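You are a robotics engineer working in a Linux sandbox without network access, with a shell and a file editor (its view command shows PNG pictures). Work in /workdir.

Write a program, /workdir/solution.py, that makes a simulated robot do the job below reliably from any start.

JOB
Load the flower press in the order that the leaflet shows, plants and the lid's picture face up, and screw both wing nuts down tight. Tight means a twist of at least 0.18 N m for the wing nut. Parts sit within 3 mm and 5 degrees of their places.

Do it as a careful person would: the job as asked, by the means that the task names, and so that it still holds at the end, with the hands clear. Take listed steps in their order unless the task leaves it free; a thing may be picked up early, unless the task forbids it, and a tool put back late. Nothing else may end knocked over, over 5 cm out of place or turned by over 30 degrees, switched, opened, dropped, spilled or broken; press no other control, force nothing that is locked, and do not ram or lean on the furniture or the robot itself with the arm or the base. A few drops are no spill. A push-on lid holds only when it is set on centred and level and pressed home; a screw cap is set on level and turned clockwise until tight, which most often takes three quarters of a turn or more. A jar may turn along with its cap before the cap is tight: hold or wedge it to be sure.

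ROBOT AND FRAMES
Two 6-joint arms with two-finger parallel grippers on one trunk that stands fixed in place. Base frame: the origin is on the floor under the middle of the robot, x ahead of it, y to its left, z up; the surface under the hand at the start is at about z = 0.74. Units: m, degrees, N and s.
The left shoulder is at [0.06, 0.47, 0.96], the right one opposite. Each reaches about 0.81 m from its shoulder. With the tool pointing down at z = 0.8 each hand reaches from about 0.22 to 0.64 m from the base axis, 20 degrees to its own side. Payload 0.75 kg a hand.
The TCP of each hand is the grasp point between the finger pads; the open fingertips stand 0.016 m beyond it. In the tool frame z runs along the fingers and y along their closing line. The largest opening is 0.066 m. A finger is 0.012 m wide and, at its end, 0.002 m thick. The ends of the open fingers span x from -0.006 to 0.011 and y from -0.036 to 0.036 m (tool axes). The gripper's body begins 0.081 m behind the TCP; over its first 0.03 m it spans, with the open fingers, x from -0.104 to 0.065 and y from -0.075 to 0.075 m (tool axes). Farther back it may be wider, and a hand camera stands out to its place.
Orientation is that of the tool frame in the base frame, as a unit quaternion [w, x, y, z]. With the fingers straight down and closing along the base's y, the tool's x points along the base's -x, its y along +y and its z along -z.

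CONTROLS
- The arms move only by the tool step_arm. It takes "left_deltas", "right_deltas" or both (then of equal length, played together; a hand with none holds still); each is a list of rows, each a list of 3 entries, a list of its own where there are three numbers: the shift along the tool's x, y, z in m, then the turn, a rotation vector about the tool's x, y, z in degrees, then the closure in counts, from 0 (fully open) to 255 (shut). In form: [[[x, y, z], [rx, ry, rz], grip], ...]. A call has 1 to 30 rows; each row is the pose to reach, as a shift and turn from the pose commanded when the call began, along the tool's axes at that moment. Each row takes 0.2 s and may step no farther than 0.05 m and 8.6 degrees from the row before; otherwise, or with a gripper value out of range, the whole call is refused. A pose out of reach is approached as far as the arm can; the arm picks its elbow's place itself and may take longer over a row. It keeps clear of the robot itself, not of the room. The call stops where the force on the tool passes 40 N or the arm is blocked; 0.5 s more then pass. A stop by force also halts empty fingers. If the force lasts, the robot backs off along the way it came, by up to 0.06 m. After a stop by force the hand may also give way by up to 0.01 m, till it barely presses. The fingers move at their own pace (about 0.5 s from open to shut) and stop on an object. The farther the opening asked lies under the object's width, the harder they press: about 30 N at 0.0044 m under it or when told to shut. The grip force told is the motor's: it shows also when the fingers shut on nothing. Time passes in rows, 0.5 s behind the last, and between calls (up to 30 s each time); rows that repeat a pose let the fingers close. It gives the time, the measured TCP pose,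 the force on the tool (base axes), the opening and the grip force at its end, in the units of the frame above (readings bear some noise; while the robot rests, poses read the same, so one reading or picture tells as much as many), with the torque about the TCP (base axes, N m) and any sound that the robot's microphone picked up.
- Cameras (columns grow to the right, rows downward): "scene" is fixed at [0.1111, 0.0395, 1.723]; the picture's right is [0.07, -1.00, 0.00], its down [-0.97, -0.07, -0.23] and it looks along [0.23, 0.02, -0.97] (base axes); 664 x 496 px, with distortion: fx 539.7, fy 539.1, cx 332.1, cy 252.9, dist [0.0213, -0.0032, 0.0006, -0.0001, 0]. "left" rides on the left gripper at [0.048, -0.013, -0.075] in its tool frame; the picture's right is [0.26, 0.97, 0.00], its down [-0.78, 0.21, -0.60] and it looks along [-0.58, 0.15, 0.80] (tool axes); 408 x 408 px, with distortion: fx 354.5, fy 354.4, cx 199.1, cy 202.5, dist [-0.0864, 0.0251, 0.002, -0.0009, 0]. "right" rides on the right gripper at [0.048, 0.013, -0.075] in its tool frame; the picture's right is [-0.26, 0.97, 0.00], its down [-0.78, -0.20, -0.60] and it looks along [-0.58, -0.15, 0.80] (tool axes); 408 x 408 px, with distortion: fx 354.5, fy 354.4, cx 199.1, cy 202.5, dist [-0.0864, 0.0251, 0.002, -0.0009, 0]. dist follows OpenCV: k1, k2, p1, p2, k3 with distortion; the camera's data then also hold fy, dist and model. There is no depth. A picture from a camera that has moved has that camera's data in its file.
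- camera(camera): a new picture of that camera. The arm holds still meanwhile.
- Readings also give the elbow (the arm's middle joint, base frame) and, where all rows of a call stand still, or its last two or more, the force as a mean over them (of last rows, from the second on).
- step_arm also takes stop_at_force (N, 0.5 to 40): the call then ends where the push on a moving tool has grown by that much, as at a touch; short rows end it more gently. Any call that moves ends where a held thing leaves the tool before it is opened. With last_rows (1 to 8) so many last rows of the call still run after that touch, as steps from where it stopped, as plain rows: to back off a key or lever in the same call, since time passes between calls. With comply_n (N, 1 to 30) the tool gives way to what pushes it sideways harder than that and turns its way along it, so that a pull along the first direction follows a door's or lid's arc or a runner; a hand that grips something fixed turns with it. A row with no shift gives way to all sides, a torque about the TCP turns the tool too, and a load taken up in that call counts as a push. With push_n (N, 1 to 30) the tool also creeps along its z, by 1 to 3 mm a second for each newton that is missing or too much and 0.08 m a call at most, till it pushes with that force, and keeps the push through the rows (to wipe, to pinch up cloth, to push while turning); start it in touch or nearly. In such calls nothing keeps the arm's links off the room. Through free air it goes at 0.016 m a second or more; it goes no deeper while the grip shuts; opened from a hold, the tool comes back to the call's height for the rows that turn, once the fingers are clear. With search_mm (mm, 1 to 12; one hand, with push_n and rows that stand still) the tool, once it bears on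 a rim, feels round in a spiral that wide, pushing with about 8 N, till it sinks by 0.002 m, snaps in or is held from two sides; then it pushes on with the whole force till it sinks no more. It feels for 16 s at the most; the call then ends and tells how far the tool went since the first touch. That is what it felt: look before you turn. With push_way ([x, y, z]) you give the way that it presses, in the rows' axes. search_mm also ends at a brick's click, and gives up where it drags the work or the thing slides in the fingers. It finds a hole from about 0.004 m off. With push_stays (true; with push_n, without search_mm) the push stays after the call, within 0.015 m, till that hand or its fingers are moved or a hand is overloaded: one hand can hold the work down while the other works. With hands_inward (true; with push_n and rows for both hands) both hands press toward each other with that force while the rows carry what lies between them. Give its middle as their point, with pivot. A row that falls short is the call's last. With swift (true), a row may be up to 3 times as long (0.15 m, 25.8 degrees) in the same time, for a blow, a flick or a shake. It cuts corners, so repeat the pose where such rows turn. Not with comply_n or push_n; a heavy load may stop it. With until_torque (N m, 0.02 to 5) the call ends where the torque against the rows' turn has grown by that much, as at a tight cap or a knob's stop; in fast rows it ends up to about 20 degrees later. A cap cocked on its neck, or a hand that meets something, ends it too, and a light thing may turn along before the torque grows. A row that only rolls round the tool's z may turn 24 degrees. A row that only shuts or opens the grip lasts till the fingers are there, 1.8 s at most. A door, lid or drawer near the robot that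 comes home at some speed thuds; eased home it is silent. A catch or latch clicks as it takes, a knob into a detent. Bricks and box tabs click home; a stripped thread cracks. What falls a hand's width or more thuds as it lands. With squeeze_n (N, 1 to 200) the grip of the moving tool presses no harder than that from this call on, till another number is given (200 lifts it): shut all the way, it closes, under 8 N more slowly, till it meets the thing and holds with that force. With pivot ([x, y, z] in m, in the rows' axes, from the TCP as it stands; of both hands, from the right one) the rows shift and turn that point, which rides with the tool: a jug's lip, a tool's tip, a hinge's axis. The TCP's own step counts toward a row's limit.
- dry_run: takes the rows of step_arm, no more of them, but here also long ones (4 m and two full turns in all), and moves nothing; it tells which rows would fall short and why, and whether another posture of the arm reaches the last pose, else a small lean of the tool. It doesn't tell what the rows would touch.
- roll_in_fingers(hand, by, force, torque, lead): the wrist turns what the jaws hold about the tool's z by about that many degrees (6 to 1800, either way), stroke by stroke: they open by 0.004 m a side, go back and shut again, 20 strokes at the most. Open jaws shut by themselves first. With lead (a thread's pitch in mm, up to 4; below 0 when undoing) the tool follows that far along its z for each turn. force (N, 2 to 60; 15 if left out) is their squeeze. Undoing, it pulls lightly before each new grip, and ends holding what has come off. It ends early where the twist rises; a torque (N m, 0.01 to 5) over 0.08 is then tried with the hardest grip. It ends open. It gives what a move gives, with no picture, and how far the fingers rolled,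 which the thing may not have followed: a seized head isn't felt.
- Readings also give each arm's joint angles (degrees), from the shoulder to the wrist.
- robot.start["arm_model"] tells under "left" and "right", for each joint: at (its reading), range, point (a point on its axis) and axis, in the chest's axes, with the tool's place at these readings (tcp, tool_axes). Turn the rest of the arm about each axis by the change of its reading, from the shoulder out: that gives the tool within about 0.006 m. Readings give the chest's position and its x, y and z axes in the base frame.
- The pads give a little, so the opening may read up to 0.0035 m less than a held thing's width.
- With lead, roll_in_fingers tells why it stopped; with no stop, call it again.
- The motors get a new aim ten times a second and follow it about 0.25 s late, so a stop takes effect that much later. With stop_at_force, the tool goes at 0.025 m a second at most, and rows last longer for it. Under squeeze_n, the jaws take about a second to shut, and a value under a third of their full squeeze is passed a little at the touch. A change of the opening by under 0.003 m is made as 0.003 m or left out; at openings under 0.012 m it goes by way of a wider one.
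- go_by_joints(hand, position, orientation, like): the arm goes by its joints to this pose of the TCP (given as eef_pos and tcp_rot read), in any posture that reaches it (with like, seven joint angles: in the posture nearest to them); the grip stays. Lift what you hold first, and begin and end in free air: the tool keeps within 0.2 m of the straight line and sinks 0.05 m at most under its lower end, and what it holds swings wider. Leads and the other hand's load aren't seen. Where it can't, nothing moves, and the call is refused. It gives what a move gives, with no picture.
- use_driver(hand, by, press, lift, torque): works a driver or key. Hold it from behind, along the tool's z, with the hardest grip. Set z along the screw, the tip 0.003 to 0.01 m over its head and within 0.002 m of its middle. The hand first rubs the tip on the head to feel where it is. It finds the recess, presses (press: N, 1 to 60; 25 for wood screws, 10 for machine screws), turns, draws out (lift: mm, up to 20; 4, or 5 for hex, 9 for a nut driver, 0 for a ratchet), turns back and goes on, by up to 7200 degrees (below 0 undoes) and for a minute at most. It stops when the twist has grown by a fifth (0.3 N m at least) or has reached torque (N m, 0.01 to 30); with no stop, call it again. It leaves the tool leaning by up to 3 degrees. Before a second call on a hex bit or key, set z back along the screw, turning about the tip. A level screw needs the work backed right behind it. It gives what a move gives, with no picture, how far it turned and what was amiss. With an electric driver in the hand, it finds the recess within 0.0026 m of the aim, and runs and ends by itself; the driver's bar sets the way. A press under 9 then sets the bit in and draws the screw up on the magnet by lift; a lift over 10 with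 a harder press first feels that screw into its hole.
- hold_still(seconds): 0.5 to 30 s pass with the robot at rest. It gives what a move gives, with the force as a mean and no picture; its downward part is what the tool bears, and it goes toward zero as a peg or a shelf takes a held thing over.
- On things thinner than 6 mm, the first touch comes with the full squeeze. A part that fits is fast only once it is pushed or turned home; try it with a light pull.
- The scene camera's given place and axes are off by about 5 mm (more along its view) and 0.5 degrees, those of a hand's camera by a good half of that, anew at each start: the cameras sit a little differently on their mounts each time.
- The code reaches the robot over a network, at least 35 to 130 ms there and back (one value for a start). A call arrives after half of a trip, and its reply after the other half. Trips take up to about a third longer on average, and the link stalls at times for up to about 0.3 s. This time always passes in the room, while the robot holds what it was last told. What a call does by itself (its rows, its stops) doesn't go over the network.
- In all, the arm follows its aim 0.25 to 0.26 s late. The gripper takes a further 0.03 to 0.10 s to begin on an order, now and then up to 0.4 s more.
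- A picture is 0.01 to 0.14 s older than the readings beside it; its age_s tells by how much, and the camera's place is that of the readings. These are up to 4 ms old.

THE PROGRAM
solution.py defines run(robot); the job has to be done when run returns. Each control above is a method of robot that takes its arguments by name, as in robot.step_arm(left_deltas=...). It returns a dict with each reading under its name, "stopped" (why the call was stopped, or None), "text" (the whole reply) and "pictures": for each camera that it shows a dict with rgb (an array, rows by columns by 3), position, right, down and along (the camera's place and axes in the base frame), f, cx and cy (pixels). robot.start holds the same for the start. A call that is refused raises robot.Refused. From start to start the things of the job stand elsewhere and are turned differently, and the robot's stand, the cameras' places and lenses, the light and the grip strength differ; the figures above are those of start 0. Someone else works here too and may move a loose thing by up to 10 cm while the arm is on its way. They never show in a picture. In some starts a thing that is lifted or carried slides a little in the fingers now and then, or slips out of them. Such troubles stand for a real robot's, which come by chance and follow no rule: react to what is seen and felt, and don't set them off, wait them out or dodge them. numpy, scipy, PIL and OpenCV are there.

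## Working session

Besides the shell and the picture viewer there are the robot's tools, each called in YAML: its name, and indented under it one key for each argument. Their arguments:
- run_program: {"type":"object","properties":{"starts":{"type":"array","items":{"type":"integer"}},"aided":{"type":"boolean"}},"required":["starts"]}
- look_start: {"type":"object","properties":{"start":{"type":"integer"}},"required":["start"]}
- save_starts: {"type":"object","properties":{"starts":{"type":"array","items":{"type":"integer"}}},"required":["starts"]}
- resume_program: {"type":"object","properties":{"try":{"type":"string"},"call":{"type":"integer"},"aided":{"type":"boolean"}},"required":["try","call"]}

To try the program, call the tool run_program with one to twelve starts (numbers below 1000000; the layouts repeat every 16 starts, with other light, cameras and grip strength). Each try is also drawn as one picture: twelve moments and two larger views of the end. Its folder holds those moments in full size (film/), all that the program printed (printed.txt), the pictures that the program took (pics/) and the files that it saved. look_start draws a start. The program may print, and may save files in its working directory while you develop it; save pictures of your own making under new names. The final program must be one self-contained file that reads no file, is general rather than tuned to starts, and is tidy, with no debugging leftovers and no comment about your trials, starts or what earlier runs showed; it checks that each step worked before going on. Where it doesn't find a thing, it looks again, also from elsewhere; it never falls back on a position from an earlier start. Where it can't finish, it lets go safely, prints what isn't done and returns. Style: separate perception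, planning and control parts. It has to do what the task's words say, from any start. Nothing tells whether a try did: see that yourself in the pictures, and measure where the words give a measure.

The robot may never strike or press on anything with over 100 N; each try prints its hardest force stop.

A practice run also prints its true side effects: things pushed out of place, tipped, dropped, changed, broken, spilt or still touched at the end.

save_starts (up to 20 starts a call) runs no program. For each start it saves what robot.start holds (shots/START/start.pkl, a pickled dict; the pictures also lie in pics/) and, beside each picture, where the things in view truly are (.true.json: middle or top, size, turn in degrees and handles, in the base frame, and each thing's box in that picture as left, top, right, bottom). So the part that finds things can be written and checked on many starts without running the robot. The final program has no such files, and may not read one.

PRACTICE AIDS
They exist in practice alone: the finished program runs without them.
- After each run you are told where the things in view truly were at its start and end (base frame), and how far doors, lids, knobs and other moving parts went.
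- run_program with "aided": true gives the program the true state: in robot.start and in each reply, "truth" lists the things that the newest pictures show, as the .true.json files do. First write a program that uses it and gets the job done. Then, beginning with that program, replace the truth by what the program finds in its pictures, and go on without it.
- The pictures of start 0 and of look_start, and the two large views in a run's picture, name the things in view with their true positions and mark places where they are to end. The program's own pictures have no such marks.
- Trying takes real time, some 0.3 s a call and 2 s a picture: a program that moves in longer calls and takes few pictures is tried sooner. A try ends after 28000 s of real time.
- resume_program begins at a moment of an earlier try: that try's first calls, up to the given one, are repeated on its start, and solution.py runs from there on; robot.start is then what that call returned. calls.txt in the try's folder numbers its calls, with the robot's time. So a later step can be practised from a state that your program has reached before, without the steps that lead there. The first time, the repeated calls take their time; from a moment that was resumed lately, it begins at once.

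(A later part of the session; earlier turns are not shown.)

```bash
cd /workdir; cat src/20_belief.py src/30_find.py
```

```text
# ======================================================================================================
# Perception I: what is believed about cameras, hands and things, and how pictures correct it
# ======================================================================================================

class Belief:
    """Everything that is uncertain, as one Gaussian. Its owners keep the index of their own part."""

    def __init__(self):
        self.mean, self.covariance = np.zeros(0), np.zeros((0, 0))

    def add(self, deviations):
        count = len(deviations)
        self.mean = np.pad(self.mean, (0, count))
        self.covariance = np.pad(self.covariance, (0, count))
        index = np.arange(len(self.mean) - count, len(self.mean))
        self.loosen(index, deviations)
        return index

    def loosen(self, index, deviations, keep=1.0):
        """Keep a share of what is known of a part, and add new doubt."""
        self.mean[index] *= keep
        self.covariance[index] *= keep
        self.covariance[:, index] *= keep
        self.covariance[index, index] += np.square(deviations)

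    def sensitivity(self, items):
        """How the poses of the items move with the state: six rows for each."""
        matrix = np.zeros((6 * len(items), len(self.mean)))
        for row, item in enumerate(items):
            pose = item.pose()
            for i in item.index():
                self.mean[i] += 1e-6
                moved = item.pose()
                self.mean[i] -= 1e-6
                spin = moved[:3, :3] @ pose[:3, :3].T
                matrix[6 * row:6 * row + 6, i] = np.r_[moved[:3, 3] - pose[:3, 3], spin[[2, 0, 1], [1, 2, 0]]] / 1e-6
        return matrix

    def doubt(self, item):
        """Covariance of an item's pose."""
        matrix = self.sensitivity([item])
        return matrix @ self.covariance @ matrix.T


class Hand:
    """Where a tool truly is for what the motors read: offsets of joints and stand, and give under load."""

    STRAY = spread(0.5, 0.12)

    def __init__(self, belief, kinematics, q):
        self.belief, self.kinematics, self.q, self.gap = belief, kinematics, q, OPEN_GAP
        self.offsets = belief.add(np.array([0.9, 0.9, 0.9, 2.8, 2.8, 2.8]) * DEG)
        self.give = belief.add(np.array([0, 0.15, 0.2, 0.6, 0.6, 0]) * DEG)
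        self.stand = belief.add(spread(12, (0.3, 0.3, 0.05)))
        self.stray = belief.add(self.STRAY)

    def index(self):
        return np.r_[self.offsets, self.give, self.stand, self.stray]

    def moved_to(self, q, gap):
        """Take new readings. What the model cannot explain is forgotten as the posture changes."""
        keep = np.exp(-np.linalg.norm(q - self.q) / (40 * DEG) - 0.02)
        self.belief.loosen(self.stray, self.STRAY * np.sqrt(1 - keep ** 2), keep)
        self.q, self.gap = q, gap

    def true_joints(self, q):
        state = self.belief.mean
        return q + state[self.offsets] + state[self.give] * self.kinematics.load(q)

    def true_stand(self):
        shoulder = frame(origin=self.kinematics.shoulder)
        return nudged(shoulder, self.belief.mean[self.stand]) @ inverse(shoulder)

    def distance(self, point):
        """How far a point lies from the shoulder, seen from above."""
        return np.linalg.norm((point - apply(self.true_stand(), self.kinematics.shoulder))[:2])

    def pose(self, q=None):
        tool = self.kinematics.forward(self.true_joints(self.q if q is None else q))
        return nudged(self.true_stand() @ tool, self.belief.mean[self.stray])

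    def posture(self, tool, margin=0.0):
        """The readings at which the tool truly has this pose, or None where the arm cannot work."""
        state = self.belief.mean
        goal = inverse(self.true_stand()) @ nudged(tool, -state[self.stray])
        if self.kinematics.stretch(goal) > 0.998:
            return None
        true = self.kinematics.posture(goal)
        q = true - state[self.offsets] - state[self.give] * self.kinematics.load(true)
        return q if self.kinematics.comfortable(q, margin) else None

    def parts(self, q=None, gap=None):
        q = self.q if q is None else q
        links = [(solid, self.true_stand() @ pose) for solid, pose in link_parts(self.kinematics, self.true_joints(q))]
        return gripper_parts(self.pose(q), self.gap if gap is None else gap) + links


class Thing:
    """A camera or a body. Its pose is an uncertain twist of an anchor, in the room or on its holder."""

    def __init__(self, belief, anchor, deviations=None, holder=None, shape=None, kind=None):
        self.belief, self.anchor, self.holder, self.shape, self.kind = belief, anchor, holder, shape, kind
        self.own = belief.add([] if deviations is None else deviations)

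    def index(self):
        return np.r_[self.own, self.holder.index()] if self.holder else self.own

    def carried(self):
        return isinstance(self.holder, Hand)

    def local(self):
        return nudged(self.anchor, self.belief.mean[self.own]) if len(self.own) else self.anchor

    def pose(self):
        return self.holder.pose() @ self.local() if self.holder else self.local()

    def put(self, pose, deviations, holder=None):
        """Start afresh from a pose in the room; the deviations are along the holder's axes."""
        self.holder, self.anchor = holder, inverse(holder.pose()) @ pose if holder else pose
        self.belief.loosen(self.own, deviations, keep=0.0)

    def loosen(self, deviations):
        self.belief.loosen(self.own, deviations)

    def parts(self):
        pose = self.pose()
        return [(solid, pose) for solid in self.shape.solids]


class View:
    """A picture, with the lens model and the camera that took it."""

    def __init__(self, picture, camera):
        self.camera = camera
        self.image = np.asarray(picture["rgb"], np.float32)
        self.focal = np.array([picture["f"], picture.get("fy", picture["f"])])
        self.centre = np.array([picture["cx"], picture["cy"]])
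        self.distortion = np.array(picture.get("dist", np.zeros(5)), float)
        self.size = np.array(self.image.shape[1::-1])

    def pixels(self, points):
        """Where points in the camera's own frame are seen."""
        depth = np.maximum(points[..., 2], 1e-3)
        x, y = np.clip(points[..., 0] / depth, -1.2, 1.2), np.clip(points[..., 1] / depth, -1.2, 1.2)
        k1, k2, p1, p2, k3 = self.distortion.tolist()
        r2 = x * x + y * y
        gain = 1 + r2 * (k1 + r2 * (k2 + r2 * k3))
        return np.stack([x * gain + 2 * p1 * x * y + p2 * (r2 + 2 * x * x),
                         y * gain + 2 * p2 * x * y + p1 * (r2 + 2 * y * y)], -1) * self.focal + self.centre

    def project(self, points):
        return self.pixels(apply(inverse(self.camera.pose()), points))

    def on_level(self, pixels, z):
        """The points at height z that these pixels show."""
        lens = np.array([[self.focal[0], 0, self.centre[0]], [0, self.focal[1], self.centre[1]], [0, 0, 1]])
        flat = cv2.undistortPoints(np.reshape(pixels, (-1, 1, 2)).astype(float), lens, self.distortion)[:, 0]
        pose = self.camera.pose()
        rays = np.c_[flat, np.ones(len(flat))] @ pose[:3, :3].T
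        return pose[:3, 3] + rays * ((z - pose[2, 3]) / np.minimum(rays[:, 2], -1e-3))[:, None]

    def shows(self, pixels, border=2):
        return np.all((pixels > border) & (pixels < self.size - 1 - border), -1)

    def sample(self, pixels, image=None):
        grid = pixels.astype(np.float32).reshape(len(pixels), -1, 2)
        image = self.image if image is None else image
        values = cv2.remap(image, grid, None, cv2.INTER_LINEAR, borderMode=cv2.BORDER_REPLICATE)
        return values.reshape(pixels.shape[:-1] + image.shape[2:])


def picture_pose(picture):
    axes = np.column_stack([picture["right"], picture["down"], picture["along"]])
    return frame(squared_up(axes), picture["position"])


class Edges:
    """The outline of one thing in one view: where it is expected, and where it is found within reach (pixels)."""

    def __init__(self, view, thing, screens, reach):
        self.view, self.thing, self.reach = view, thing, reach
        camera, pose = view.camera.pose(), thing.pose()
        to_camera = inverse(camera) @ pose
        points, tangents, edge = thing.shape.outline(inverse(to_camera)[:3, 3], reach / view.focal[0])
        pixels = view.pixels(apply(to_camera, points))
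        seen = view.shows(pixels, 4) & (apply(to_camera, points)[:, 2] > 0.02)
        if seen.any():
            seen[seen] = ~hidden(screens, camera[:3, 3], apply(pose, points[seen]))
        along = unit(view.pixels(apply(to_camera, points + 1e-4 * tangents)) - pixels)[seen]
        self.points, self.edge, self.pixels = points[seen], edge[seen], pixels[seen]
        self.normals = np.c_[-along[:, 1], along[:, 0]]
        self.found = np.zeros(len(self.points), bool)
        if seen.any() and reach > 0:
            border = thing.shape.border[np.linalg.norm(thing.shape.border - self.points[:, None], axis=2).argmin(1)]
            self._search(along, np.median(view.sample(view.pixels(apply(to_camera, border))), 0))

    def _search(self, along, inside):
        steps = np.arange(-self.reach - 2, self.reach + 2.01, 0.5)
        lines = self.pixels[:, None] + steps[:, None] * self.normals[:, None]
        profiles = sum(self.view.sample(lines + side * along[:, None]) for side in (-0.8, 0, 0.8)) / 3
        strength, liking = self.thing.shape.contrast(profiles, inside)
        steps = steps[1:-1]
        peaks = (strength > np.roll(strength, 1, 1)) & (strength >= np.roll(strength, -1, 1)) & (strength > 5)
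        score = strength * liking * peaks * (np.abs(steps) <= self.reach) * np.exp(-0.7 * (steps / self.reach) ** 2)
        rows, best = np.arange(len(score)), np.clip(score.argmax(1), 1, len(steps) - 2)
        before, top, after = (strength[rows, best + i] for i in (-1, 0, 1))
        offset = steps[best] + np.clip(0.25 * (before - after) / np.minimum(before - 2 * top + after, -1e-6), -.5, .5)
        self.found = score[rows, best] > 1
        self.pixels = self.pixels + offset[:, None] * self.normals

    def misses(self, camera, pose):
        expected = self.view.pixels(apply(inverse(camera) @ pose, self.points))
        return ((self.pixels - expected) * self.normals).sum(1)

    def agreeing(self):
        """Which points of the outline lie on an edge of the picture."""
        camera, pose = self.view.camera.pose(), self.thing.pose()
        distances = np.linalg.norm(apply(pose, self.points) - camera[:3, 3], axis=1)
        return self.found & (np.abs(self.misses(camera, pose)) < np.maximum(1, 0.5 * MM * self.view.focal[0] / distances))

    def equations(self, camera, pose):
        """Normal equations for the twists of the camera and the thing.

        Blur may move a whole edge or swell a whole outline, so many points of it do not count as independent.
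        """
        points = apply(pose, self.points)
        local = apply(inverse(camera), points)
        slope = self.normals * self.view.focal / local[:, 2:]
        slope = np.c_[slope, -(slope * local[:, :2]).sum(1) / local[:, 2]] @ camera[:3, :3].T
        miss = self.misses(camera, pose)
        weight = self.found / (1 + (miss / max(0.5, self.reach / 3)) ** 2) ** 2 / max(0.4, self.reach / 3) ** 2
        shared = np.c_[0.15 * (self.edge[:, None] == np.unique(self.edge)), np.full(len(miss), 0.3)]
        rows = np.c_[-slope, -np.cross(points - camera[:3, 3], slope), slope, np.cross(points - pose[:3, 3], slope), miss]
        weighted = shared * weight[:, None]
        coupling = weighted.T @ rows
        normal = rows.T @ (rows * weight[:, None])
        normal -= coupling.T @ np.linalg.solve(np.eye(shared.shape[1]) + shared.T @ weighted, coupling)
        return normal[:12, :12], normal[:12, 12]


class Fit:
    """Moves the belief until the outlines of some things lie on a picture's edges. To be kept or undone."""

    def __init__(self, view, things, screens, reaches=(8, 5, 3, 2, 1.5), guess=None):
        self.belief = belief = view.camera.belief
        self.items, self.start = [view.camera] + things, belief.mean.copy()
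        sensitivity = belief.sensitivity(self.items)
        self.gain = belief.covariance @ sensitivity.T
        self.doubt = sensitivity @ self.gain
        self.pull = np.zeros(len(self.doubt))
        if guess is not None:
            self.pull[:6] = np.linalg.solve(self.doubt[:6, :6], twist_to(guess, view.camera.pose()))
            belief.mean = self.start + self.gain @ self.pull
        for reach in reaches:
            parts = screens()
            self.edges = [Edges(view, thing, [part for owner, part in parts if owner is not thing], reach)
                          for thing in things]
            for _ in range(3):
                self._improve()
        self.agreeing = {edges.thing: edges.agreeing() for edges in self.edges}
        self.support = {thing: (agreeing.sum(), len(agreeing)) for thing, agreeing in self.agreeing.items()}

    def _improve(self):
        size = len(self.pull)
        self.information, gradient = np.zeros((size, size)), np.zeros(size)
        camera = self.items[0].pose()
        for i, edges in enumerate(self.edges, 1):
            if edges.found.any():
                index = np.r_[0:6, 6 * i:6 * i + 6]
                normal, slope = edges.equations(camera, edges.thing.pose())
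                self.information[np.ix_(index, index)] += normal
                gradient[index] += slope
        self.system = np.eye(size) + self.information @ self.doubt
        self.pull = np.linalg.solve(self.system, gradient + self.information @ self.doubt @ self.pull)
        self.belief.mean = self.start + self.gain @ self.pull

    def share(self):
        """The share of the visible outlines that was found, and the number of points found."""
        found, expected = np.sum(list(self.support.values()), 0)
        return found / max(expected, 1), found

    def verdict(self, thing):
        """Whether the picture shows a thing at its pose; None if it shows too little of it.

        The long edges of a slab would fit anywhere along them, so an end or a hole has to fit too.
        """
        if thing not in self.agreeing:
            return False
        agreeing, edge = self.agreeing[thing], self.edges[self.items.index(thing) - 1].edge
        if len(agreeing) < 15:
            return None
        if thing.kind == "nut" or agreeing.mean() < 0.5:
            return bool(agreeing.mean() >= 0.5)
        ends = [agreeing[edge == number].mean() for number in (0, 2, 4, 5) if (edge == number).sum() > 4]
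        return bool(max(ends) > 0.5) if ends else None

    def keep(self):
        change = self.gain @ np.linalg.solve(self.system, self.information) @ self.gain.T
        self.belief.covariance -= (change + change.T) / 2

    def undo(self):
        self.belief.mean = self.start


def anneal(score, poses, factor, stages, rng, population=1500):
    """Random search for the best of some poses, ever finer.

    score(poses, blur) rates a stack of poses; factor turns unit noise into twists; each stage gives the blur,
    how many poses survive it, and how widely their offspring scatter.
    """
    for blur, survivors, scatter in stages:
        rating = score(poses, blur)
        order = np.argsort(-rating)[:survivors]
        best, best_rating = poses[order[0]], rating[order[0]]
        poses = scattered(np.repeat(poses[order], population // survivors, 0), factor * scatter, rng)
        poses[0] = best
    return best, best_rating


def scattered(poses, factor, rng):
    twists = rng.normal(size=(len(poses), 6)) @ factor.T
    poses = poses.copy()
    poses[:, :3, :3] = Rotation.from_rotvec(twists[:, 3:]).as_matrix() @ poses[:, :3, :3]
    poses[:, :3, 3] += twists[:, :3]
    return poses


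def edge_field(view, blur):
    """For each pixel the direction of its colour edge, as a double-angle vector of at most unit length."""
    smooth = cv2.GaussianBlur(np.sqrt(view.image), (0, 0), 0.8)
    dx, dy = (cv2.Sobel(smooth, cv2.CV_32F, *order) / 8 for order in ((1, 0), (0, 1)))
    xx, yy, xy = (dx * dx).sum(2), (dy * dy).sum(2), (dx * dy).sum(2)
    field = np.dstack([xx - yy, 2 * xy]) / (xx + yy + 0.15)[..., None]
    return cv2.GaussianBlur(field, (0, 0), blur) * np.float32(np.hypot(1, blur / 1.5))


def edge_agreement(view, field, pixels, along):
    """How well outline points with these directions agree with an edge field, from 0 to 1 each."""
    x, y = np.moveaxis(unit(along), -1, 0)
    values = view.sample(pixels, field)
    return np.clip(values[..., 0] * (y * y - x * x) - values[..., 1] * 2 * x * y, 0, 1) * view.shows(pixels)


def search_camera(view, things, rng):
    """The camera pose, within what is believed of it, at which the things' outlines best fit the picture."""
    camera, doubt = view.camera.pose(), view.camera.belief.doubt(view.camera)
    factor = np.linalg.cholesky(doubt + np.diag(spread(0.3, 0.1) ** 2))
    points, tangents = [], []
    for thing in things:
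        pose, rim = thing.pose(), np.flatnonzero(thing.shape.edge < 4)[::3]
        points.append(apply(pose, thing.shape.points[rim]))
        tangents.append(np.cross(UP, thing.shape.normals[rim]) @ pose[:3, :3].T)
    points, tangents = np.vstack(points), np.vstack(tangents)
    near = view.shows(view.project(points), -40)
    if near.sum() < 10:
        return camera
    points, along = points[near], (view.project(points + 1e-4 * tangents) - view.project(points))[near]

    def score(poses, blur):
        pixels = view.pixels((points - poses[:, None, :3, 3]) @ poses[:, :3, :3])
        surprise = np.square(np.linalg.solve(factor, twists_from(camera, poses).T)).sum(0)
        return edge_agreement(view, edge_field(view, blur), pixels, along).sum(1) - 0.15 * surprise

    stages = ((8, 60, 0.3), (5, 30, 0.12), (3, 15, 0.05), (1.5, 5, 0.025), (1.5, 1, 0))
    return anneal(score, scattered(np.tile(camera, (4000, 1, 1)), 1.2 * factor, rng), factor, stages, rng)[0]


# ======================================================================================================
# Perception II: finding things anywhere in pictures
# ======================================================================================================

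# A colour is log(red / green), log(blue / green) and log(brightness), against the board's; then its tolerances
PALETTE = {"board": ((0, 0, 0), (0.06, 0.06, 0.4)),
           "table": ((-0.16, -0.28, 0.45), (0.06, 0.08, 0.35)),
           "wood": ((0.32, -0.63, 0.22), (0.08, 0.16, 0.33)),
           "white": ((0.04, -0.18, 0.95), (0.09, 0.15, 0.33)),
           "leaf": ((-0.23, -0.56, 0.42), (0.14, 0.22, 0.4)),
           "teal": ((-0.30, -0.21, 0.58), (0.11, 0.08, 0.38)),
           "petal": ((0.6, 0.6, 0.1), (0.45, 0.45, 0.55))}
USUAL_BOARD_COLOUR = np.array([-0.02, 0.08, 4.33])
RED = len(PALETTE)


def grid(x, y, step, z=0.0):
    """Points over a level oblong, in rows along y and columns along x."""
    columns, rows = np.meshgrid(np.arange(x[0], x[1] + step / 2, step), np.arange(y[0], y[1] + step / 2, step))
    return np.dstack([columns, rows, np.full(rows.shape, z)])


class Pattern:
    """Patches of points in a thing's frame, each with a colour and how much that colour there speaks for the thing."""

    def __init__(self, *patches):
        self.points = np.vstack([points for points, _, _ in patches])
        self.colours = np.concatenate([np.full(len(p), list(PALETTE).index(colour)) for p, colour, _ in patches])
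        self.weights = np.concatenate([np.full(len(p), weight / len(p)) for p, _, weight in patches])


def beside(shape, distance, every=2):
    """Points at a distance outside a slab's rim."""
    return (shape.points + distance * shape.normals)[shape.edge < 4][::every]


def plate_pattern(kind):
    shape = PLATES.get(kind, BASE)
    points = np.r_[grid((-0.063, 0.063), (-0.014, 0.014), 0.007).reshape(-1, 3), beside(shape, -0.004)]
    x, y = points[:, :2].T / MM
    if kind == "fern":
        outside = np.maximum(np.abs(y) - 19 * (65 - x) / 120, -55 - x)
    else:
        outside = np.min([np.hypot(x - flower, y) for flower in (-42, 0, 42)], 0) - 17
    ground, figure = {"pansy": ("white", "petal"), "fern": ("white", "leaf"), "lid": ("teal", "white")}.get(
        kind, ("wood", "wood"))
    return Pattern((points[outside > 4], ground, 0.6), (points[outside < -3], figure, 0.4),
                   (beside(shape, 0.005), ground, -0.4))


PATTERNS = {kind: plate_pattern(kind) for kind in list(PLATES) + ["base"]}
PATTERNS["kit"] = Pattern((apply(BOARD_PLACE, beside(BOARD, -0.008, 1)), "board", 0.6),
                          (apply(BOARD_PLACE, beside(BOARD, 0.008, 1)), "board", -0.6),
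                          (beside(BASE, -0.006), "wood", 0.4), (beside(BASE, 0.008), "wood", -0.3))


class Sight:
    """A picture from a place that is taken as known: how like each colour its pixels are, where nothing hides them."""

    def __init__(self, view, screens):
        camera = view.camera.pose()
        self.view, self.screens, self.to_camera = copy.copy(view), screens, inverse(camera)
        self.view.camera = Thing(view.camera.belief, camera)
        pixels = grid((2, view.size[0] - 2), (2, view.size[1] - 2), 4)[..., :2]
        ground = self.view.on_level(pixels, REST_Z)
        clear = ~hidden(screens, camera[:3, 3], ground, 4 * MM)
        self.clear = cv2.resize(np.float32(clear.reshape(pixels.shape[:2])), view.size.tolist())
        self.clear[[0, -1]] = self.clear[:, [0, -1]] = 0
        distances = np.linalg.norm(ground - camera[:3, 3], axis=1)
        smooth = cv2.GaussianBlur(view.image, (0, 0), 0.002 * view.focal[0] / np.percentile(distances, 25))
        red, green, blue = np.moveaxis(np.log(smooth + 8), -1, 0)
        colours = np.dstack([red - green, blue - green, (red + green + blue) / 3])
        on_table = clear & (np.linalg.norm(ground[:, :2] - WORK_MIDDLE, axis=1) < 0.3)
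        colours -= self._board_colour(view.sample(pixels, colours).reshape(-1, 3)[on_table])
        maps = [np.exp(-0.5 * np.square((colours - mean) / width).sum(2)) for mean, width in PALETTE.values()]
        self.maps = np.float32(np.dstack(maps + [redness(view.image)]) * self.clear[..., None])

    @staticmethod
    def _board_colour(colours):
        """The colour that this camera gives the board, judged from samples that are mostly of board and table."""
        means, widths = np.transpose([PALETTE["board"], PALETTE["table"]], (1, 0, 2))
        offsets, board = (colours[:, None] - means).reshape(-1, 3), USUAL_BOARD_COLOUR
        for slack in (2, 1.5, 1):
            weights = np.exp(-0.5 * np.square((offsets - board) / (slack * widths.mean(0))).sum(1))
            board = (weights @ offsets + 10 * board) / (weights.sum() + 10)
        return board


def likeness(sights, points, colours):
    """How like these colours the points look, on average over the sights that show them."""
    total, seen = 0, 0
    for sight in sights:
        pixels = np.clip(sight.view.pixels(apply(sight.to_camera, points)) + 0.5, 0, sight.view.size - 1).astype(int)
        total = total + sight.maps[pixels[..., 1], pixels[..., 0], colours]
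        seen = seen + sight.clear[pixels[..., 1], pixels[..., 0]]
    return total / np.maximum(seen, 1)


def rating(sights, pattern, poses):
    """From 0 to 1: how well a pattern agrees with the sights at each of the poses."""
    points = pattern.points @ poses[:, :3, :3].transpose(0, 2, 1) + poses[:, None, :3, 3]
    return likeness(sights, points, pattern.colours) @ pattern.weights


def scan(sights, pattern, area, yaws, count):
    """The level poses over a grid of points at which a pattern agrees best with the sights, well apart."""
    step = area[0, 1, 0] - area[0, 0, 0]
    charts = {colour: np.float32(likeness(sights, area, colour)) for colour in set(pattern.colours)}
    reach = int(np.linalg.norm(pattern.points, axis=1).max() / step) + 1
    responses = []
    for yaw in yaws:
        columns, rows = np.rint(apply(turn(z=yaw), pattern.points)[:, :2] / step).astype(int).T + reach
        kernels = np.zeros((len(PALETTE), 2 * reach + 1, 2 * reach + 1), np.float32)
        np.add.at(kernels, (pattern.colours, rows, columns), pattern.weights)
        responses.append(sum(cv2.filter2D(chart, -1, kernels[colour], borderType=cv2.BORDER_CONSTANT)
                             for colour, chart in charts.items()))
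    response, best_yaw, poses = np.max(responses, 0), np.argmax(responses, 0), []
    for _ in range(count):
        cell = np.unravel_index(response.argmax(), response.shape)
        poses.append(frame(origin=area[cell]) @ turn(z=yaws[best_yaw[cell]]))
        response[np.all(np.abs(apply(inverse(poses[-1]), area)[..., :2]) < (0.11, 0.04), -1)] = -1
    return poses


def seek(sights, pattern, pose, deviations, rng):
    """The pose near a given one at which a pattern agrees best with the sights, and how well it does."""
    def score(poses, _):
        surprise = np.square(twists_from(pose, poses) / (deviations + 1e-9)).sum(1)
        return rating(sights, pattern, poses) - 0.002 * surprise

    stages = ((0, 25, 0.5), (0, 15, 0.3), (0, 10, 0.2), (0, 6, 0.1), (0, 4, 0.05), (0, 1, 0))
    factor = np.diag(deviations)
    return anneal(score, scattered(np.tile(pose, (1200, 1, 1)), factor, rng), factor, stages, rng, population=400)


def red_spots(sights, area):
    """The middles of the red patches over a grid of points that are large enough for a nut, the largest first."""
    chart = cv2.GaussianBlur(np.float32(likeness(sights, area, RED)), (0, 0), 0.007 / (area[0, 1, 0] - area[0, 0, 0]))
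    spots = []
    while chart.max() > 0.12:
        near = np.linalg.norm(area - area[np.unravel_index(chart.argmax(), chart.shape)], axis=2) < 0.028
        spots.append(chart[near] @ area[near] / chart[near].sum())
        chart[near] = 0
    return spots


class Silhouette:
    """The red patch around a spot of one sight, to be compared with nut poses."""

    SIZE = 72

    def __init__(self, sight, spot):
        self.view, self.to_camera = sight.view, sight.to_camera
        self.step = self.view.focal[0] * 0.080 / max(apply(self.to_camera, spot)[2], 0.05) / self.SIZE
        self.corner = self.view.project(spot) - self.step * (self.SIZE - 1) / 2
        pixels = self.corner + self.step * grid((0, self.SIZE - 1), (0, self.SIZE - 1), 1)[..., :2]
        behind = hidden(sight.screens, inverse(self.to_camera)[:3, 3], self.view.on_level(pixels, spot[2]))
        self.clear = (self.view.shows(pixels) & ~behind.reshape(pixels.shape[:2])) * 1.0
        self.red = redness(self.view.sample(pixels)) * self.clear

    def overlap(self, pose):
        """Intersection and union of the patch and a nut at this pose."""
        mask = np.zeros(self.red.shape, np.uint8)
        for solid in NUT.solids:
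            corners = (self.view.pixels(apply(self.to_camera @ pose, solid.corners)) - self.corner) / self.step
            cv2.fillConvexPoly(mask, cv2.convexHull((corners * 16).astype(np.int32)), 1, shift=4)
        common = (mask * self.red).sum()
        return common, (mask * self.clear).sum() + self.red.sum() - common


def seek_nut(sights, poses, deviations, rng):
    """The pose of a nut, starting from some guesses, that best explains its red patches, and how well it does."""
    patches = [Silhouette(sight, apply(poses[0], NUT.middle)) for sight in sights]
    patches = [patch for patch in patches if patch.clear.any()]
    centred = frame(origin=-NUT.middle)

    def score(candidates, _):
        counts = np.array([np.sum([(0, 1)] + [p.overlap(pose @ centred) for p in patches], 0) for pose in candidates])
        return counts[:, 0] / counts[:, 1]

    stages = ((0, 20, 1.0), (0, 15, 0.7), (0, 10, 0.5), (0, 6, 0.3), (0, 4, 0.2), (0, 1, 0))
    pose, match = anneal(score, np.array(poses) @ inverse(centred), np.diag(deviations), stages, rng, population=240)
    return pose @ centred, match


def nut_attitudes(spot):
    """The ways in which a nut can stand or lie with its middle at a spot."""
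    attitudes = [(0, 0), (180, 0), (118, 0), (96, 11), (96, -11), (60, 0), (140, 0)]
    return [frame(origin=spot) @ turn(z=yaw * DEG) @ turn(x=tilt * DEG) @ turn(z=roll * DEG) @ frame(origin=-NUT.middle)
            for tilt, roll in attitudes for yaw in range(0, 360, 15)]
```

```bash
cd /workdir; cat src/40_scene.py src/55_plan_plates.py
```

```text
# ======================================================================================================
# Perception III: the scene as a whole
# ======================================================================================================

class Scene:
    """The robot's hands and cameras, the kit, and the plates and nuts, all in one belief."""

    def __init__(self, start):
        self.belief, self.rng = Belief(), np.random.default_rng(0)
        self.hands = {}
        self.cameras = {"scene": Thing(self.belief, picture_pose(start["pictures"]["scene"]), spread(8, 0.6))}
        for side in SIDES:
            kinematics = Kinematics(start["arm_model"][side], np.array(start["chest position"]))
            self.hands[side] = Hand(self.belief, kinematics, kinematics.read(start, side))
            self.cameras[side] = self._hand_camera(side, start)
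        self.board, self.base, self.fixtures, self.pieces = None, None, [], []
        self.stack, self.tight = [], []

    def _hand_camera(self, side, start):
        """A hand's camera, placed in the tool frame by where it sees its own fingers."""
        camera = Thing(self.belief, CAMERA_MOUNTS[side], spread((2.2, 1.6, 4), 0.3))
        fingers = Thing(self.belief, np.eye(4), shape=Fingers(side, start[side + "_finger_gap"]))
        fit = Fit(View(start["pictures"][side], camera), [fingers], list, (25, 15, 8, 4, 3, 2, 2))
        fit.keep() if fit.share()[0] > 0.4 else fit.undo()
        camera.holder = self.hands[side]
        return camera

    def kit(self):
        """The kit's frame: the place of the base on the board."""
        return self.board.pose() @ inverse(BOARD_PLACE)

    def loose(self, *kinds):
        return [thing for thing in self.pieces if thing.kind in kinds and not thing.holder]

    def held(self, side):
        return [thing for thing in self.pieces if thing.holder is self.hands[side]]

    def press(self):
        return [self.base] + [thing for thing in self.pieces if thing.holder is self.base]

    def top(self):
        return (self.stack or [self.base])[-1]

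    def stack_height(self):
        return sum(plate.shape.thickness for plate in self.stack)

    def nut_on(self, bolt):
        """The nut that sits on a bolt, or None."""
        return next((thing for thing in self.press() if thing.kind == "nut"
                     and np.linalg.norm((thing.local()[:3, 3] - HOLES[bolt])[:2]) < 0.01), None)

    def slabs(self, ignore=()):
        return [(thing.shape, thing.pose()) for thing in self.fixtures + self.pieces
                if thing.kind != "nut" and not thing.carried() and thing not in ignore]

    def screens(self, hands=True):
        """Everything that can hide something, with its owner."""
        things = [thing for thing in self.fixtures + self.pieces if thing is not self.board]
        return ([(thing, part) for thing in things for part in thing.parts()]
                + [(None, part) for hand in self.hands.values() if hands for part in hand.parts()])

    def sight(self, view):
        leaflet = [(LEAFLET, self.kit())] if self.board else []
        return Sight(view, leaflet + [part for hand in self.hands.values() for part in hand.parts()])

    def vague(self, camera):
        return np.sqrt(np.diag(self.belief.doubt(camera))[3:].max()) > 0.5 * DEG

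    def register(self, view, without=()):
        """Correct the belief by a picture. Gives the fit, or None where the picture agrees too little with it.

        A plate or nut that is not where it was believed to be is left out, so that it misleads nothing else.
        """
        things = [thing for thing in self.fixtures + self.pieces if thing not in list(without) + self.stack[:-1]]
        landmarks = [thing for thing in things if thing.kind not in ("rest", "nut") and not thing.carried()]
        near = view.camera.pose()[2, 3] < TABLE_Z + 0.2
        reaches = (14, 8, 5, 3, 2) if near else (8, 5, 3, 2, 1.5)
        for search in [True] if self.vague(view.camera) else [False, True]:
            guess = search_camera(view, landmarks, self.rng) if search else None
            fit = Fit(view, things, self.screens, reaches, guess)
            lost = [thing for thing in things if thing in self.pieces + [self.base]
                    and fit.support[thing][0] < 0.3 * fit.support[thing][1] - 3]
            if 0 < len(lost) <= 3:
                fit.undo()
                fit = Fit(view, [thing for thing in things if thing not in lost], self.screens, reaches, guess)
            share, count = fit.share()
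            if share > 0.45 and count > 25:
                fit.keep()
                return fit
            fit.undo()
        return None

    def find_kit(self, view):
        """Look for the board with the base on it. Tells whether it was found."""
        sights, area = [self.sight(view)], grid((0.1, 0.9), (-0.6, 0.7), 0.005, BASE_Z)
        pose = scan(sights, PATTERNS["kit"], area, np.arange(-135, -44, 3) * DEG, 1)[0]
        pose, match = seek(sights, PATTERNS["kit"], pose, spread((4, 4, 0), (0, 0, 1.5)), self.rng)
        if match < 0.35:
            return False
        self.board = Thing(self.belief, pose @ BOARD_PLACE, spread((20, 20, 0), (0, 0, 3)), shape=BOARD, kind="board")
        on_board = inverse(BOARD_PLACE)
        self.base = Thing(self.belief, on_board, spread((1.5, 1.5, 0.05), (0.02, 0.02, 0.7)), self.board, BASE, "base")
        self.fixtures = [self.board, self.base]
        self.fixtures += [Thing(self.belief, on_board @ place, None, self.board, REST, "rest") for place in REST_PLACES]
        Fit(sights[0].view, self.fixtures[:2], self.screens, (4, 3, 2))
        for thing in self.fixtures[:2]:
            thing.anchor, self.belief.mean[thing.own] = thing.local(), 0
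        return True

    def _area(self):
        middle = self.board.pose()[:2, 3]
        return grid(middle[0] + np.array([-0.3, 0.3]), middle[1] + np.array([-0.42, 0.42]), 0.004, REST_Z + 0.003)

    def _add(self, kind, pose, deviations):
        self.pieces.append(Thing(self.belief, pose, deviations, shape=PLATES.get(kind, NUT), kind=kind))
        return self.pieces[-1]

    def _fit_to(self, sights, things):
        """Fit the outlines of some things to sights."""
        for sight in sights if things else ():
            screens = [(None, part) for part in sight.screens]
            Fit(sight.view, things, lambda: screens + self.screens(hands=False), (4, 3, 2, 1.5)).keep()

    def find_press(self, sights):
        """Put the press where its top is seen, near where it was. Tells whether it is seen."""
        top = self.top()
        for reach in (1, 4):
            deviations = reach * spread((10, 10, 0), (0, 0, 7))
            pose, match = seek(sights, PATTERNS[top.kind], top.pose(), deviations, self.rng)
            if match > 0.5:
                self.move_press(pose @ inverse(top.pose()) @ self.base.pose(), 2)
                self._fit_to(sights, [self.base] + self.stack[-1:])
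                return True
        return False

    def move_press(self, pose, doubt):
        """Take the press as standing on the board at about this pose, within a doubt in millimetres."""
        level = shift(*pose[:2, 3], BASE_Z) @ turn(z=heading(pose))
        self.base.put(level, spread((doubt, doubt, 0.05), (0.02, 0.02, 0.7 * doubt)), self.board)

    def find_plates(self, sights):
        """Find afresh the plates that are not yet on the press."""
        self.pieces = [thing for thing in self.pieces if thing.holder or thing.kind == "nut"]
        top, wanted = self.base.pose() @ shift(z=self.stack_height()), LEAFLET_ORDER[len(self.stack):]
        for kind in dict.fromkeys(wanted):
            count, found = wanted.count(kind), []
            for pose in scan(sights, PATTERNS[kind], self._area(), np.arange(0, 360, 8) * DEG, count + 1):
                over_press = np.linalg.norm((pose - top)[:2, 3]) < 0.04
                pose[2, 3] = (top[2, 3] + 0.010 if over_press else REST_Z) + PLATES[kind].thickness
                pose, match = seek(sights, PATTERNS[kind], pose, spread((5, 5, 16 if over_press else 6), 5), self.rng)
                if match > 0.45:
                    found.append((over_press - match, pose))
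            for _, pose in sorted(found, key=lambda entry: entry[0])[:count]:
                backward = kind != "fern" and pose[:3, 0] @ top[:3, 0] < 0
                self._add(kind, pose @ turn(z=np.pi * backward), spread(3, 3))
        self._fit_to(sights, self.loose(*PLATES))
        for plate in self.loose(*PLATES):
            self._settle(plate)

    def find_resting_plates(self, sight):
        """Find the plates that lie squarely on rests. One sight is enough for that, as their height is known."""
        for place in REST_PLACES:
            options = [(kind, self.kit() @ place @ shift(z=PLATES[kind].thickness)) for kind in PLATES]
            found = [(kind, *seek([sight], PATTERNS[kind], pose, spread((4, 4, 0), (0, 0, 3)), self.rng))
                     for kind, pose in options]
            kind, pose, match = max(found, key=lambda entry: entry[2])
            if match > 0.65:
                self._add(kind, pose, spread((5, 5, 0.3), (0.3, 0.2, 2)))

    def _settle(self, plate):
        """A plate that is seen to lie about level on the table, the board or a rest, does so exactly."""
        pose = plate.pose()
        under = floor(self.slabs(self.pieces), apply(pose, np.r_[plate.shape.border, ring(0.005, 4)])).max()
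        height = under + plate.shape.thickness
        if abs(pose[2, 3] - height) < 2.5 * MM and slant(pose) < 3.5 * DEG and under < REST_Z + MM:
            plate.put(shift(*pose[:2, 3], height) @ turn(z=heading(pose)), spread((2, 2, 0.4), (0.3, 0.2, 1)))
        else:
            plate.put(pose, spread(2, (3, 3, 1.5)))

    def seat(self, plate):
        """Count a plate to the stack if it is the next one and lies flat on the stack. Tells whether it does."""
        local, height = inverse(self.base.pose()) @ plate.pose(), self.stack_height() + plate.shape.thickness
        place = shift(z=height) @ turn(z=np.pi * (local[0, 0] < 0))
        seated = (plate.kind == LEAFLET_ORDER[len(self.stack)]
                  and np.abs(apply(local, HOLES) - apply(place, HOLES)).max() < 2.5 * MM)
        if seated:
            pose = self.base.pose() @ shift(*local[:2, 3], height) @ turn(z=heading(local))
            plate.put(pose, spread((0.6, 0.6, 0.2), (0.1, 0.1, 0.4)), self.base)
            self.stack.append(plate)
        return seated

    def find_nuts(self, sights):
        """Find afresh, and roughly, the nuts that are not yet tight."""
        self.pieces = [thing for thing in self.pieces if thing.kind != "nut" or thing in self.tight]
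        area = self._area()
        area[..., 2] = floor(self.slabs(), area.reshape(-1, 3)).reshape(area.shape[:2]) + 0.008
        found = [seek_nut(sights, nut_attitudes(spot), spread(3, 9), self.rng) for spot in red_spots(sights, area)[:4]]
        for pose, match in sorted(found, key=lambda entry: -entry[1]):
            others = [thing.pose()[:3, 3] for thing in self.pieces if thing.kind == "nut"]
            if match > 0.35 and len(others) < 2 and all(np.linalg.norm(pose[:3, 3] - other) > 0.025 for other in others):
                self._add("nut", pose, spread(3, 15))

    def examine_nut(self, nut, sights):
        """Find from close sights just how a nut lies or stands. One that stands on a bolt belongs to the press."""
        pose, match = seek_nut(sights, nut_attitudes(apply(nut.pose(), NUT.middle)), spread(3, 9), self.rng)
        if match < 0.55:
            raise Trouble("a nut is not where it was")
        nut.put(pose, spread(1.2, 4))
        bolts = np.linalg.norm((apply(self.base.pose(), HOLES) - pose[:3, 3])[:, :2], axis=1)
        under = floor(self.slabs(), pose[None, :3, 3])[0]
        if slant(pose) < 15 * DEG and bolts.min() < 3 * MM:
            self.mount(nut, bolts.argmin(), pose)
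        elif slant(pose) < 15 * DEG and abs(pose[2, 3] - under) < 2.5 * MM:
            nut.put(shift(*pose[:2, 3], under) @ turn(z=heading(pose)), spread((1, 1, 0.2), (0.3, 0.3, 3)))

    def mount(self, nut, bolt, pose):
        """Take a nut as standing on a bolt, with about the height and heading of a pose."""
        local = inverse(self.base.pose()) @ pose
        height = np.clip(local[2, 3], self.stack_height(), BOLT_Z - BASE_Z)
        nut.put(self.base.pose() @ shift(*HOLES[bolt, :2], height) @ turn(z=heading(local)),
                spread((0.4, 0.4, 0.6), (0.6, 0.6, 4)), self.base)

    def follow(self, views, doubts):
        """Correct the poses of things that may have moved by these doubts; search for those that fit no picture."""
        for thing, deviations in doubts.items():
            thing.loosen(deviations)
        before = {thing: thing.local() for thing in doubts}
        lost = self._unconfirmed(doubts, views)
        for thing in lost:
            start = thing.holder.pose() @ before[thing] if thing.holder else before[thing]
            if not self._search(thing, start, [self.sight(view) for view in views]):
                raise Trouble("the %s is not where it was" % thing.kind)
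        if lost:
            self._unconfirmed(lost, views)

    def _unconfirmed(self, things, views):
        """Register pictures, and give the things that some of them miss and none of them shows."""
        fits, lost = [self.register(view) for view in views], []
        for thing in things:
            shown = [thing] + self.stack[-1:] * (thing is self.base)
            verdicts = [fit.verdict(part) if fit else False for fit in fits for part in shown]
            if False in verdicts and True not in verdicts:
                lost.append(thing)
        return lost

    def _search(self, thing, start, sights):
        """Search for a thing near a pose. Tells whether it was found."""
        if thing is self.base:
            return self.find_press(sights)
        wide = spread(5, 10) if thing.carried() else spread((5, 5, 0.5), (1, 1, 6))
        if thing.kind == "nut":
            guesses = [start] + list(scattered(np.tile(start, (200, 1, 1)), np.diag(1.5 * wide), self.rng))
            pose, match = seek_nut(sights, guesses, 0.5 * wide, self.rng)
        else:
            pose, match = seek(sights, PATTERNS[thing.kind], start, wide, self.rng)
        if match > 0.55:
            thing.put(pose, 0.3 * wide, thing.holder)
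        return match > 0.55


# ======================================================================================================
# Planning II: which plate to move, where to, and how to hold it
# ======================================================================================================

class Grip:
    """A way to hold a thing: the hand, the tool's pose in the thing's frame, where the thing is to go, its width."""

    def __init__(self, side, tool, goal=None, width=PLATE_WIDTH, cost=0.0):
        self.side, self.tool, self.goal, self.width, self.cost = side, tool, goal, width, cost


def plate_grips(shape):
    """Tool poses across a plate's width, each with its cost. A lean or a place off the middle gives reach."""
    thick = shape.thickness > 0.008
    depths = [(0.010, 0), (0.007, 1), (0.004, 4)] if thick else [
        (shape.thickness + extra, cost) for extra, cost in ((0.004, 0), (0.002, 1.5), (-0.0002, 5))]
    for lean, offset, half_turn, (depth, cost) in itertools.product(range(-48, 49, 8), range(-60, 61, 15),
                                                                    (0, np.pi), depths):
        tip = shift(offset * MM, 0, 0.0058 * abs(np.sin(lean * DEG)) - depth)
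        yield (cost + (lean / 28) ** 2 + (offset / (30 if thick else 45)) ** 2,
               tip @ turn(y=lean * DEG) @ turn(z=half_turn) @ DOWN @ frame(origin=-FINGERTIP))


def working_postures(hand, tool, height=0.05):
    """The postures at a pose and above it, or None if one of them is out of reach."""
    low = hand.posture(tool, margin=0.6)
    high = None if low is None else hand.posture(raised(tool, height), margin=0.0)
    return None if high is None else (low, high)


def plan_carry(scene, plate, goals, start=None, ignore=()):
    """The best grip with which one hand takes a plate to one of the goals, or None."""
    options, start = [], plate.pose() if start is None else start
    for side, hand in scene.hands.items():
        for cost, tool in plate_grips(plate.shape):
            picking = working_postures(hand, start @ tool)
            for goal in goals if picking else ():
                placing = working_postures(hand, raised(goal @ tool, 0.006))
                if placing:
                    strain = 0.5 * hand.kinematics.strain(picking[0]) + 1.5 * hand.kinematics.strain(placing[0])
                    options.append((Grip(side, tool, goal, cost=cost + strain), picking, placing))
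    rooms = {side: Room(scene, side, ignore=[plate, *ignore], other_arm=False) for side in SIDES}
    for grip, picking, placing in sorted(options, key=lambda option: option[0].cost):
        room = rooms[grip.side]
        on_surface = apply(grip.tool, FINGERTIP)[2] > -plate.shape.thickness and plate.shape.thickness < 0.008
        if (room.fits(picking[0], OPEN_GAP, -0.7 * MM if on_surface else MM) and room.fits(picking[1], OPEN_GAP)
                and room.fits(placing[0], OPEN_GAP, 0)):
            return grip
    return None


def plan_load(scene, plate, start=None):
    """The grip that takes a plate onto the stack. Blotters keep their direction; cards and the lid have none."""
    seat = scene.base.pose() @ shift(z=scene.stack_height() + plate.shape.thickness)
    return plan_carry(scene, plate, [seat] + [seat @ turn(z=np.pi)] * (plate.kind in ("card", "lid")), start)


def intruders(scene, shape, pose, margin=0.0):
    """The loose things that stand over the top face of a slab or a margin around it, the highest first."""
    found = []
    for thing in scene.loose("nut", *PLATES):
        points = apply(inverse(pose) @ thing.pose(), thing.shape.rim)
        over = np.all(np.abs(points[:, :2]) < np.array([shape.length, shape.width]) / 2 + margin, 1)
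        if np.any(points[over, 2] > MM):
            found.append(thing)
    return sorted(found, key=lambda thing: -thing.pose()[2, 3])


def on_rest(scene, plate):
    """Whether a plate lies squarely on one of the rests."""
    offs = [inverse(scene.kit() @ place) @ plate.pose() for place in REST_PLACES]
    return any(np.abs(off[:2, 3]).max() < 0.012 and abs(off[0, 0]) > np.cos(8 * DEG)
               and abs(off[2, 3] - plate.shape.thickness) < 1.5 * MM for off in offs)


def plan_put_aside(scene, plate):
    """The grip that takes a plate to a free rest from which it can be loaded later, or None."""
    plans = []
    for place in REST_PLACES:
        rest = scene.kit() @ place
        there = np.linalg.norm((rest - plate.pose())[:2, 3]) < 0.01 and slant(plate.pose()) < DEG
        press = apply(inverse(rest) @ scene.base.pose(), BASE.rim)
        taken = (set(intruders(scene, plate.shape, raised(rest, -0.012), 0.008)) - {plate}
                 or np.all(np.abs(press[:, :2]) < (0.095, 0.042), 1).any())
        for half_turn in () if there or taken else (0, np.pi):
            goal = rest @ shift(z=plate.shape.thickness) @ turn(z=half_turn)
            first = plan_carry(scene, plate, [goal])
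            second = first and plan_load(scene, plate, goal)
            if second:
                plans.append((first.cost + second.cost, first))
    return min(plans, key=lambda plan: plan[0])[1] if plans else None
```

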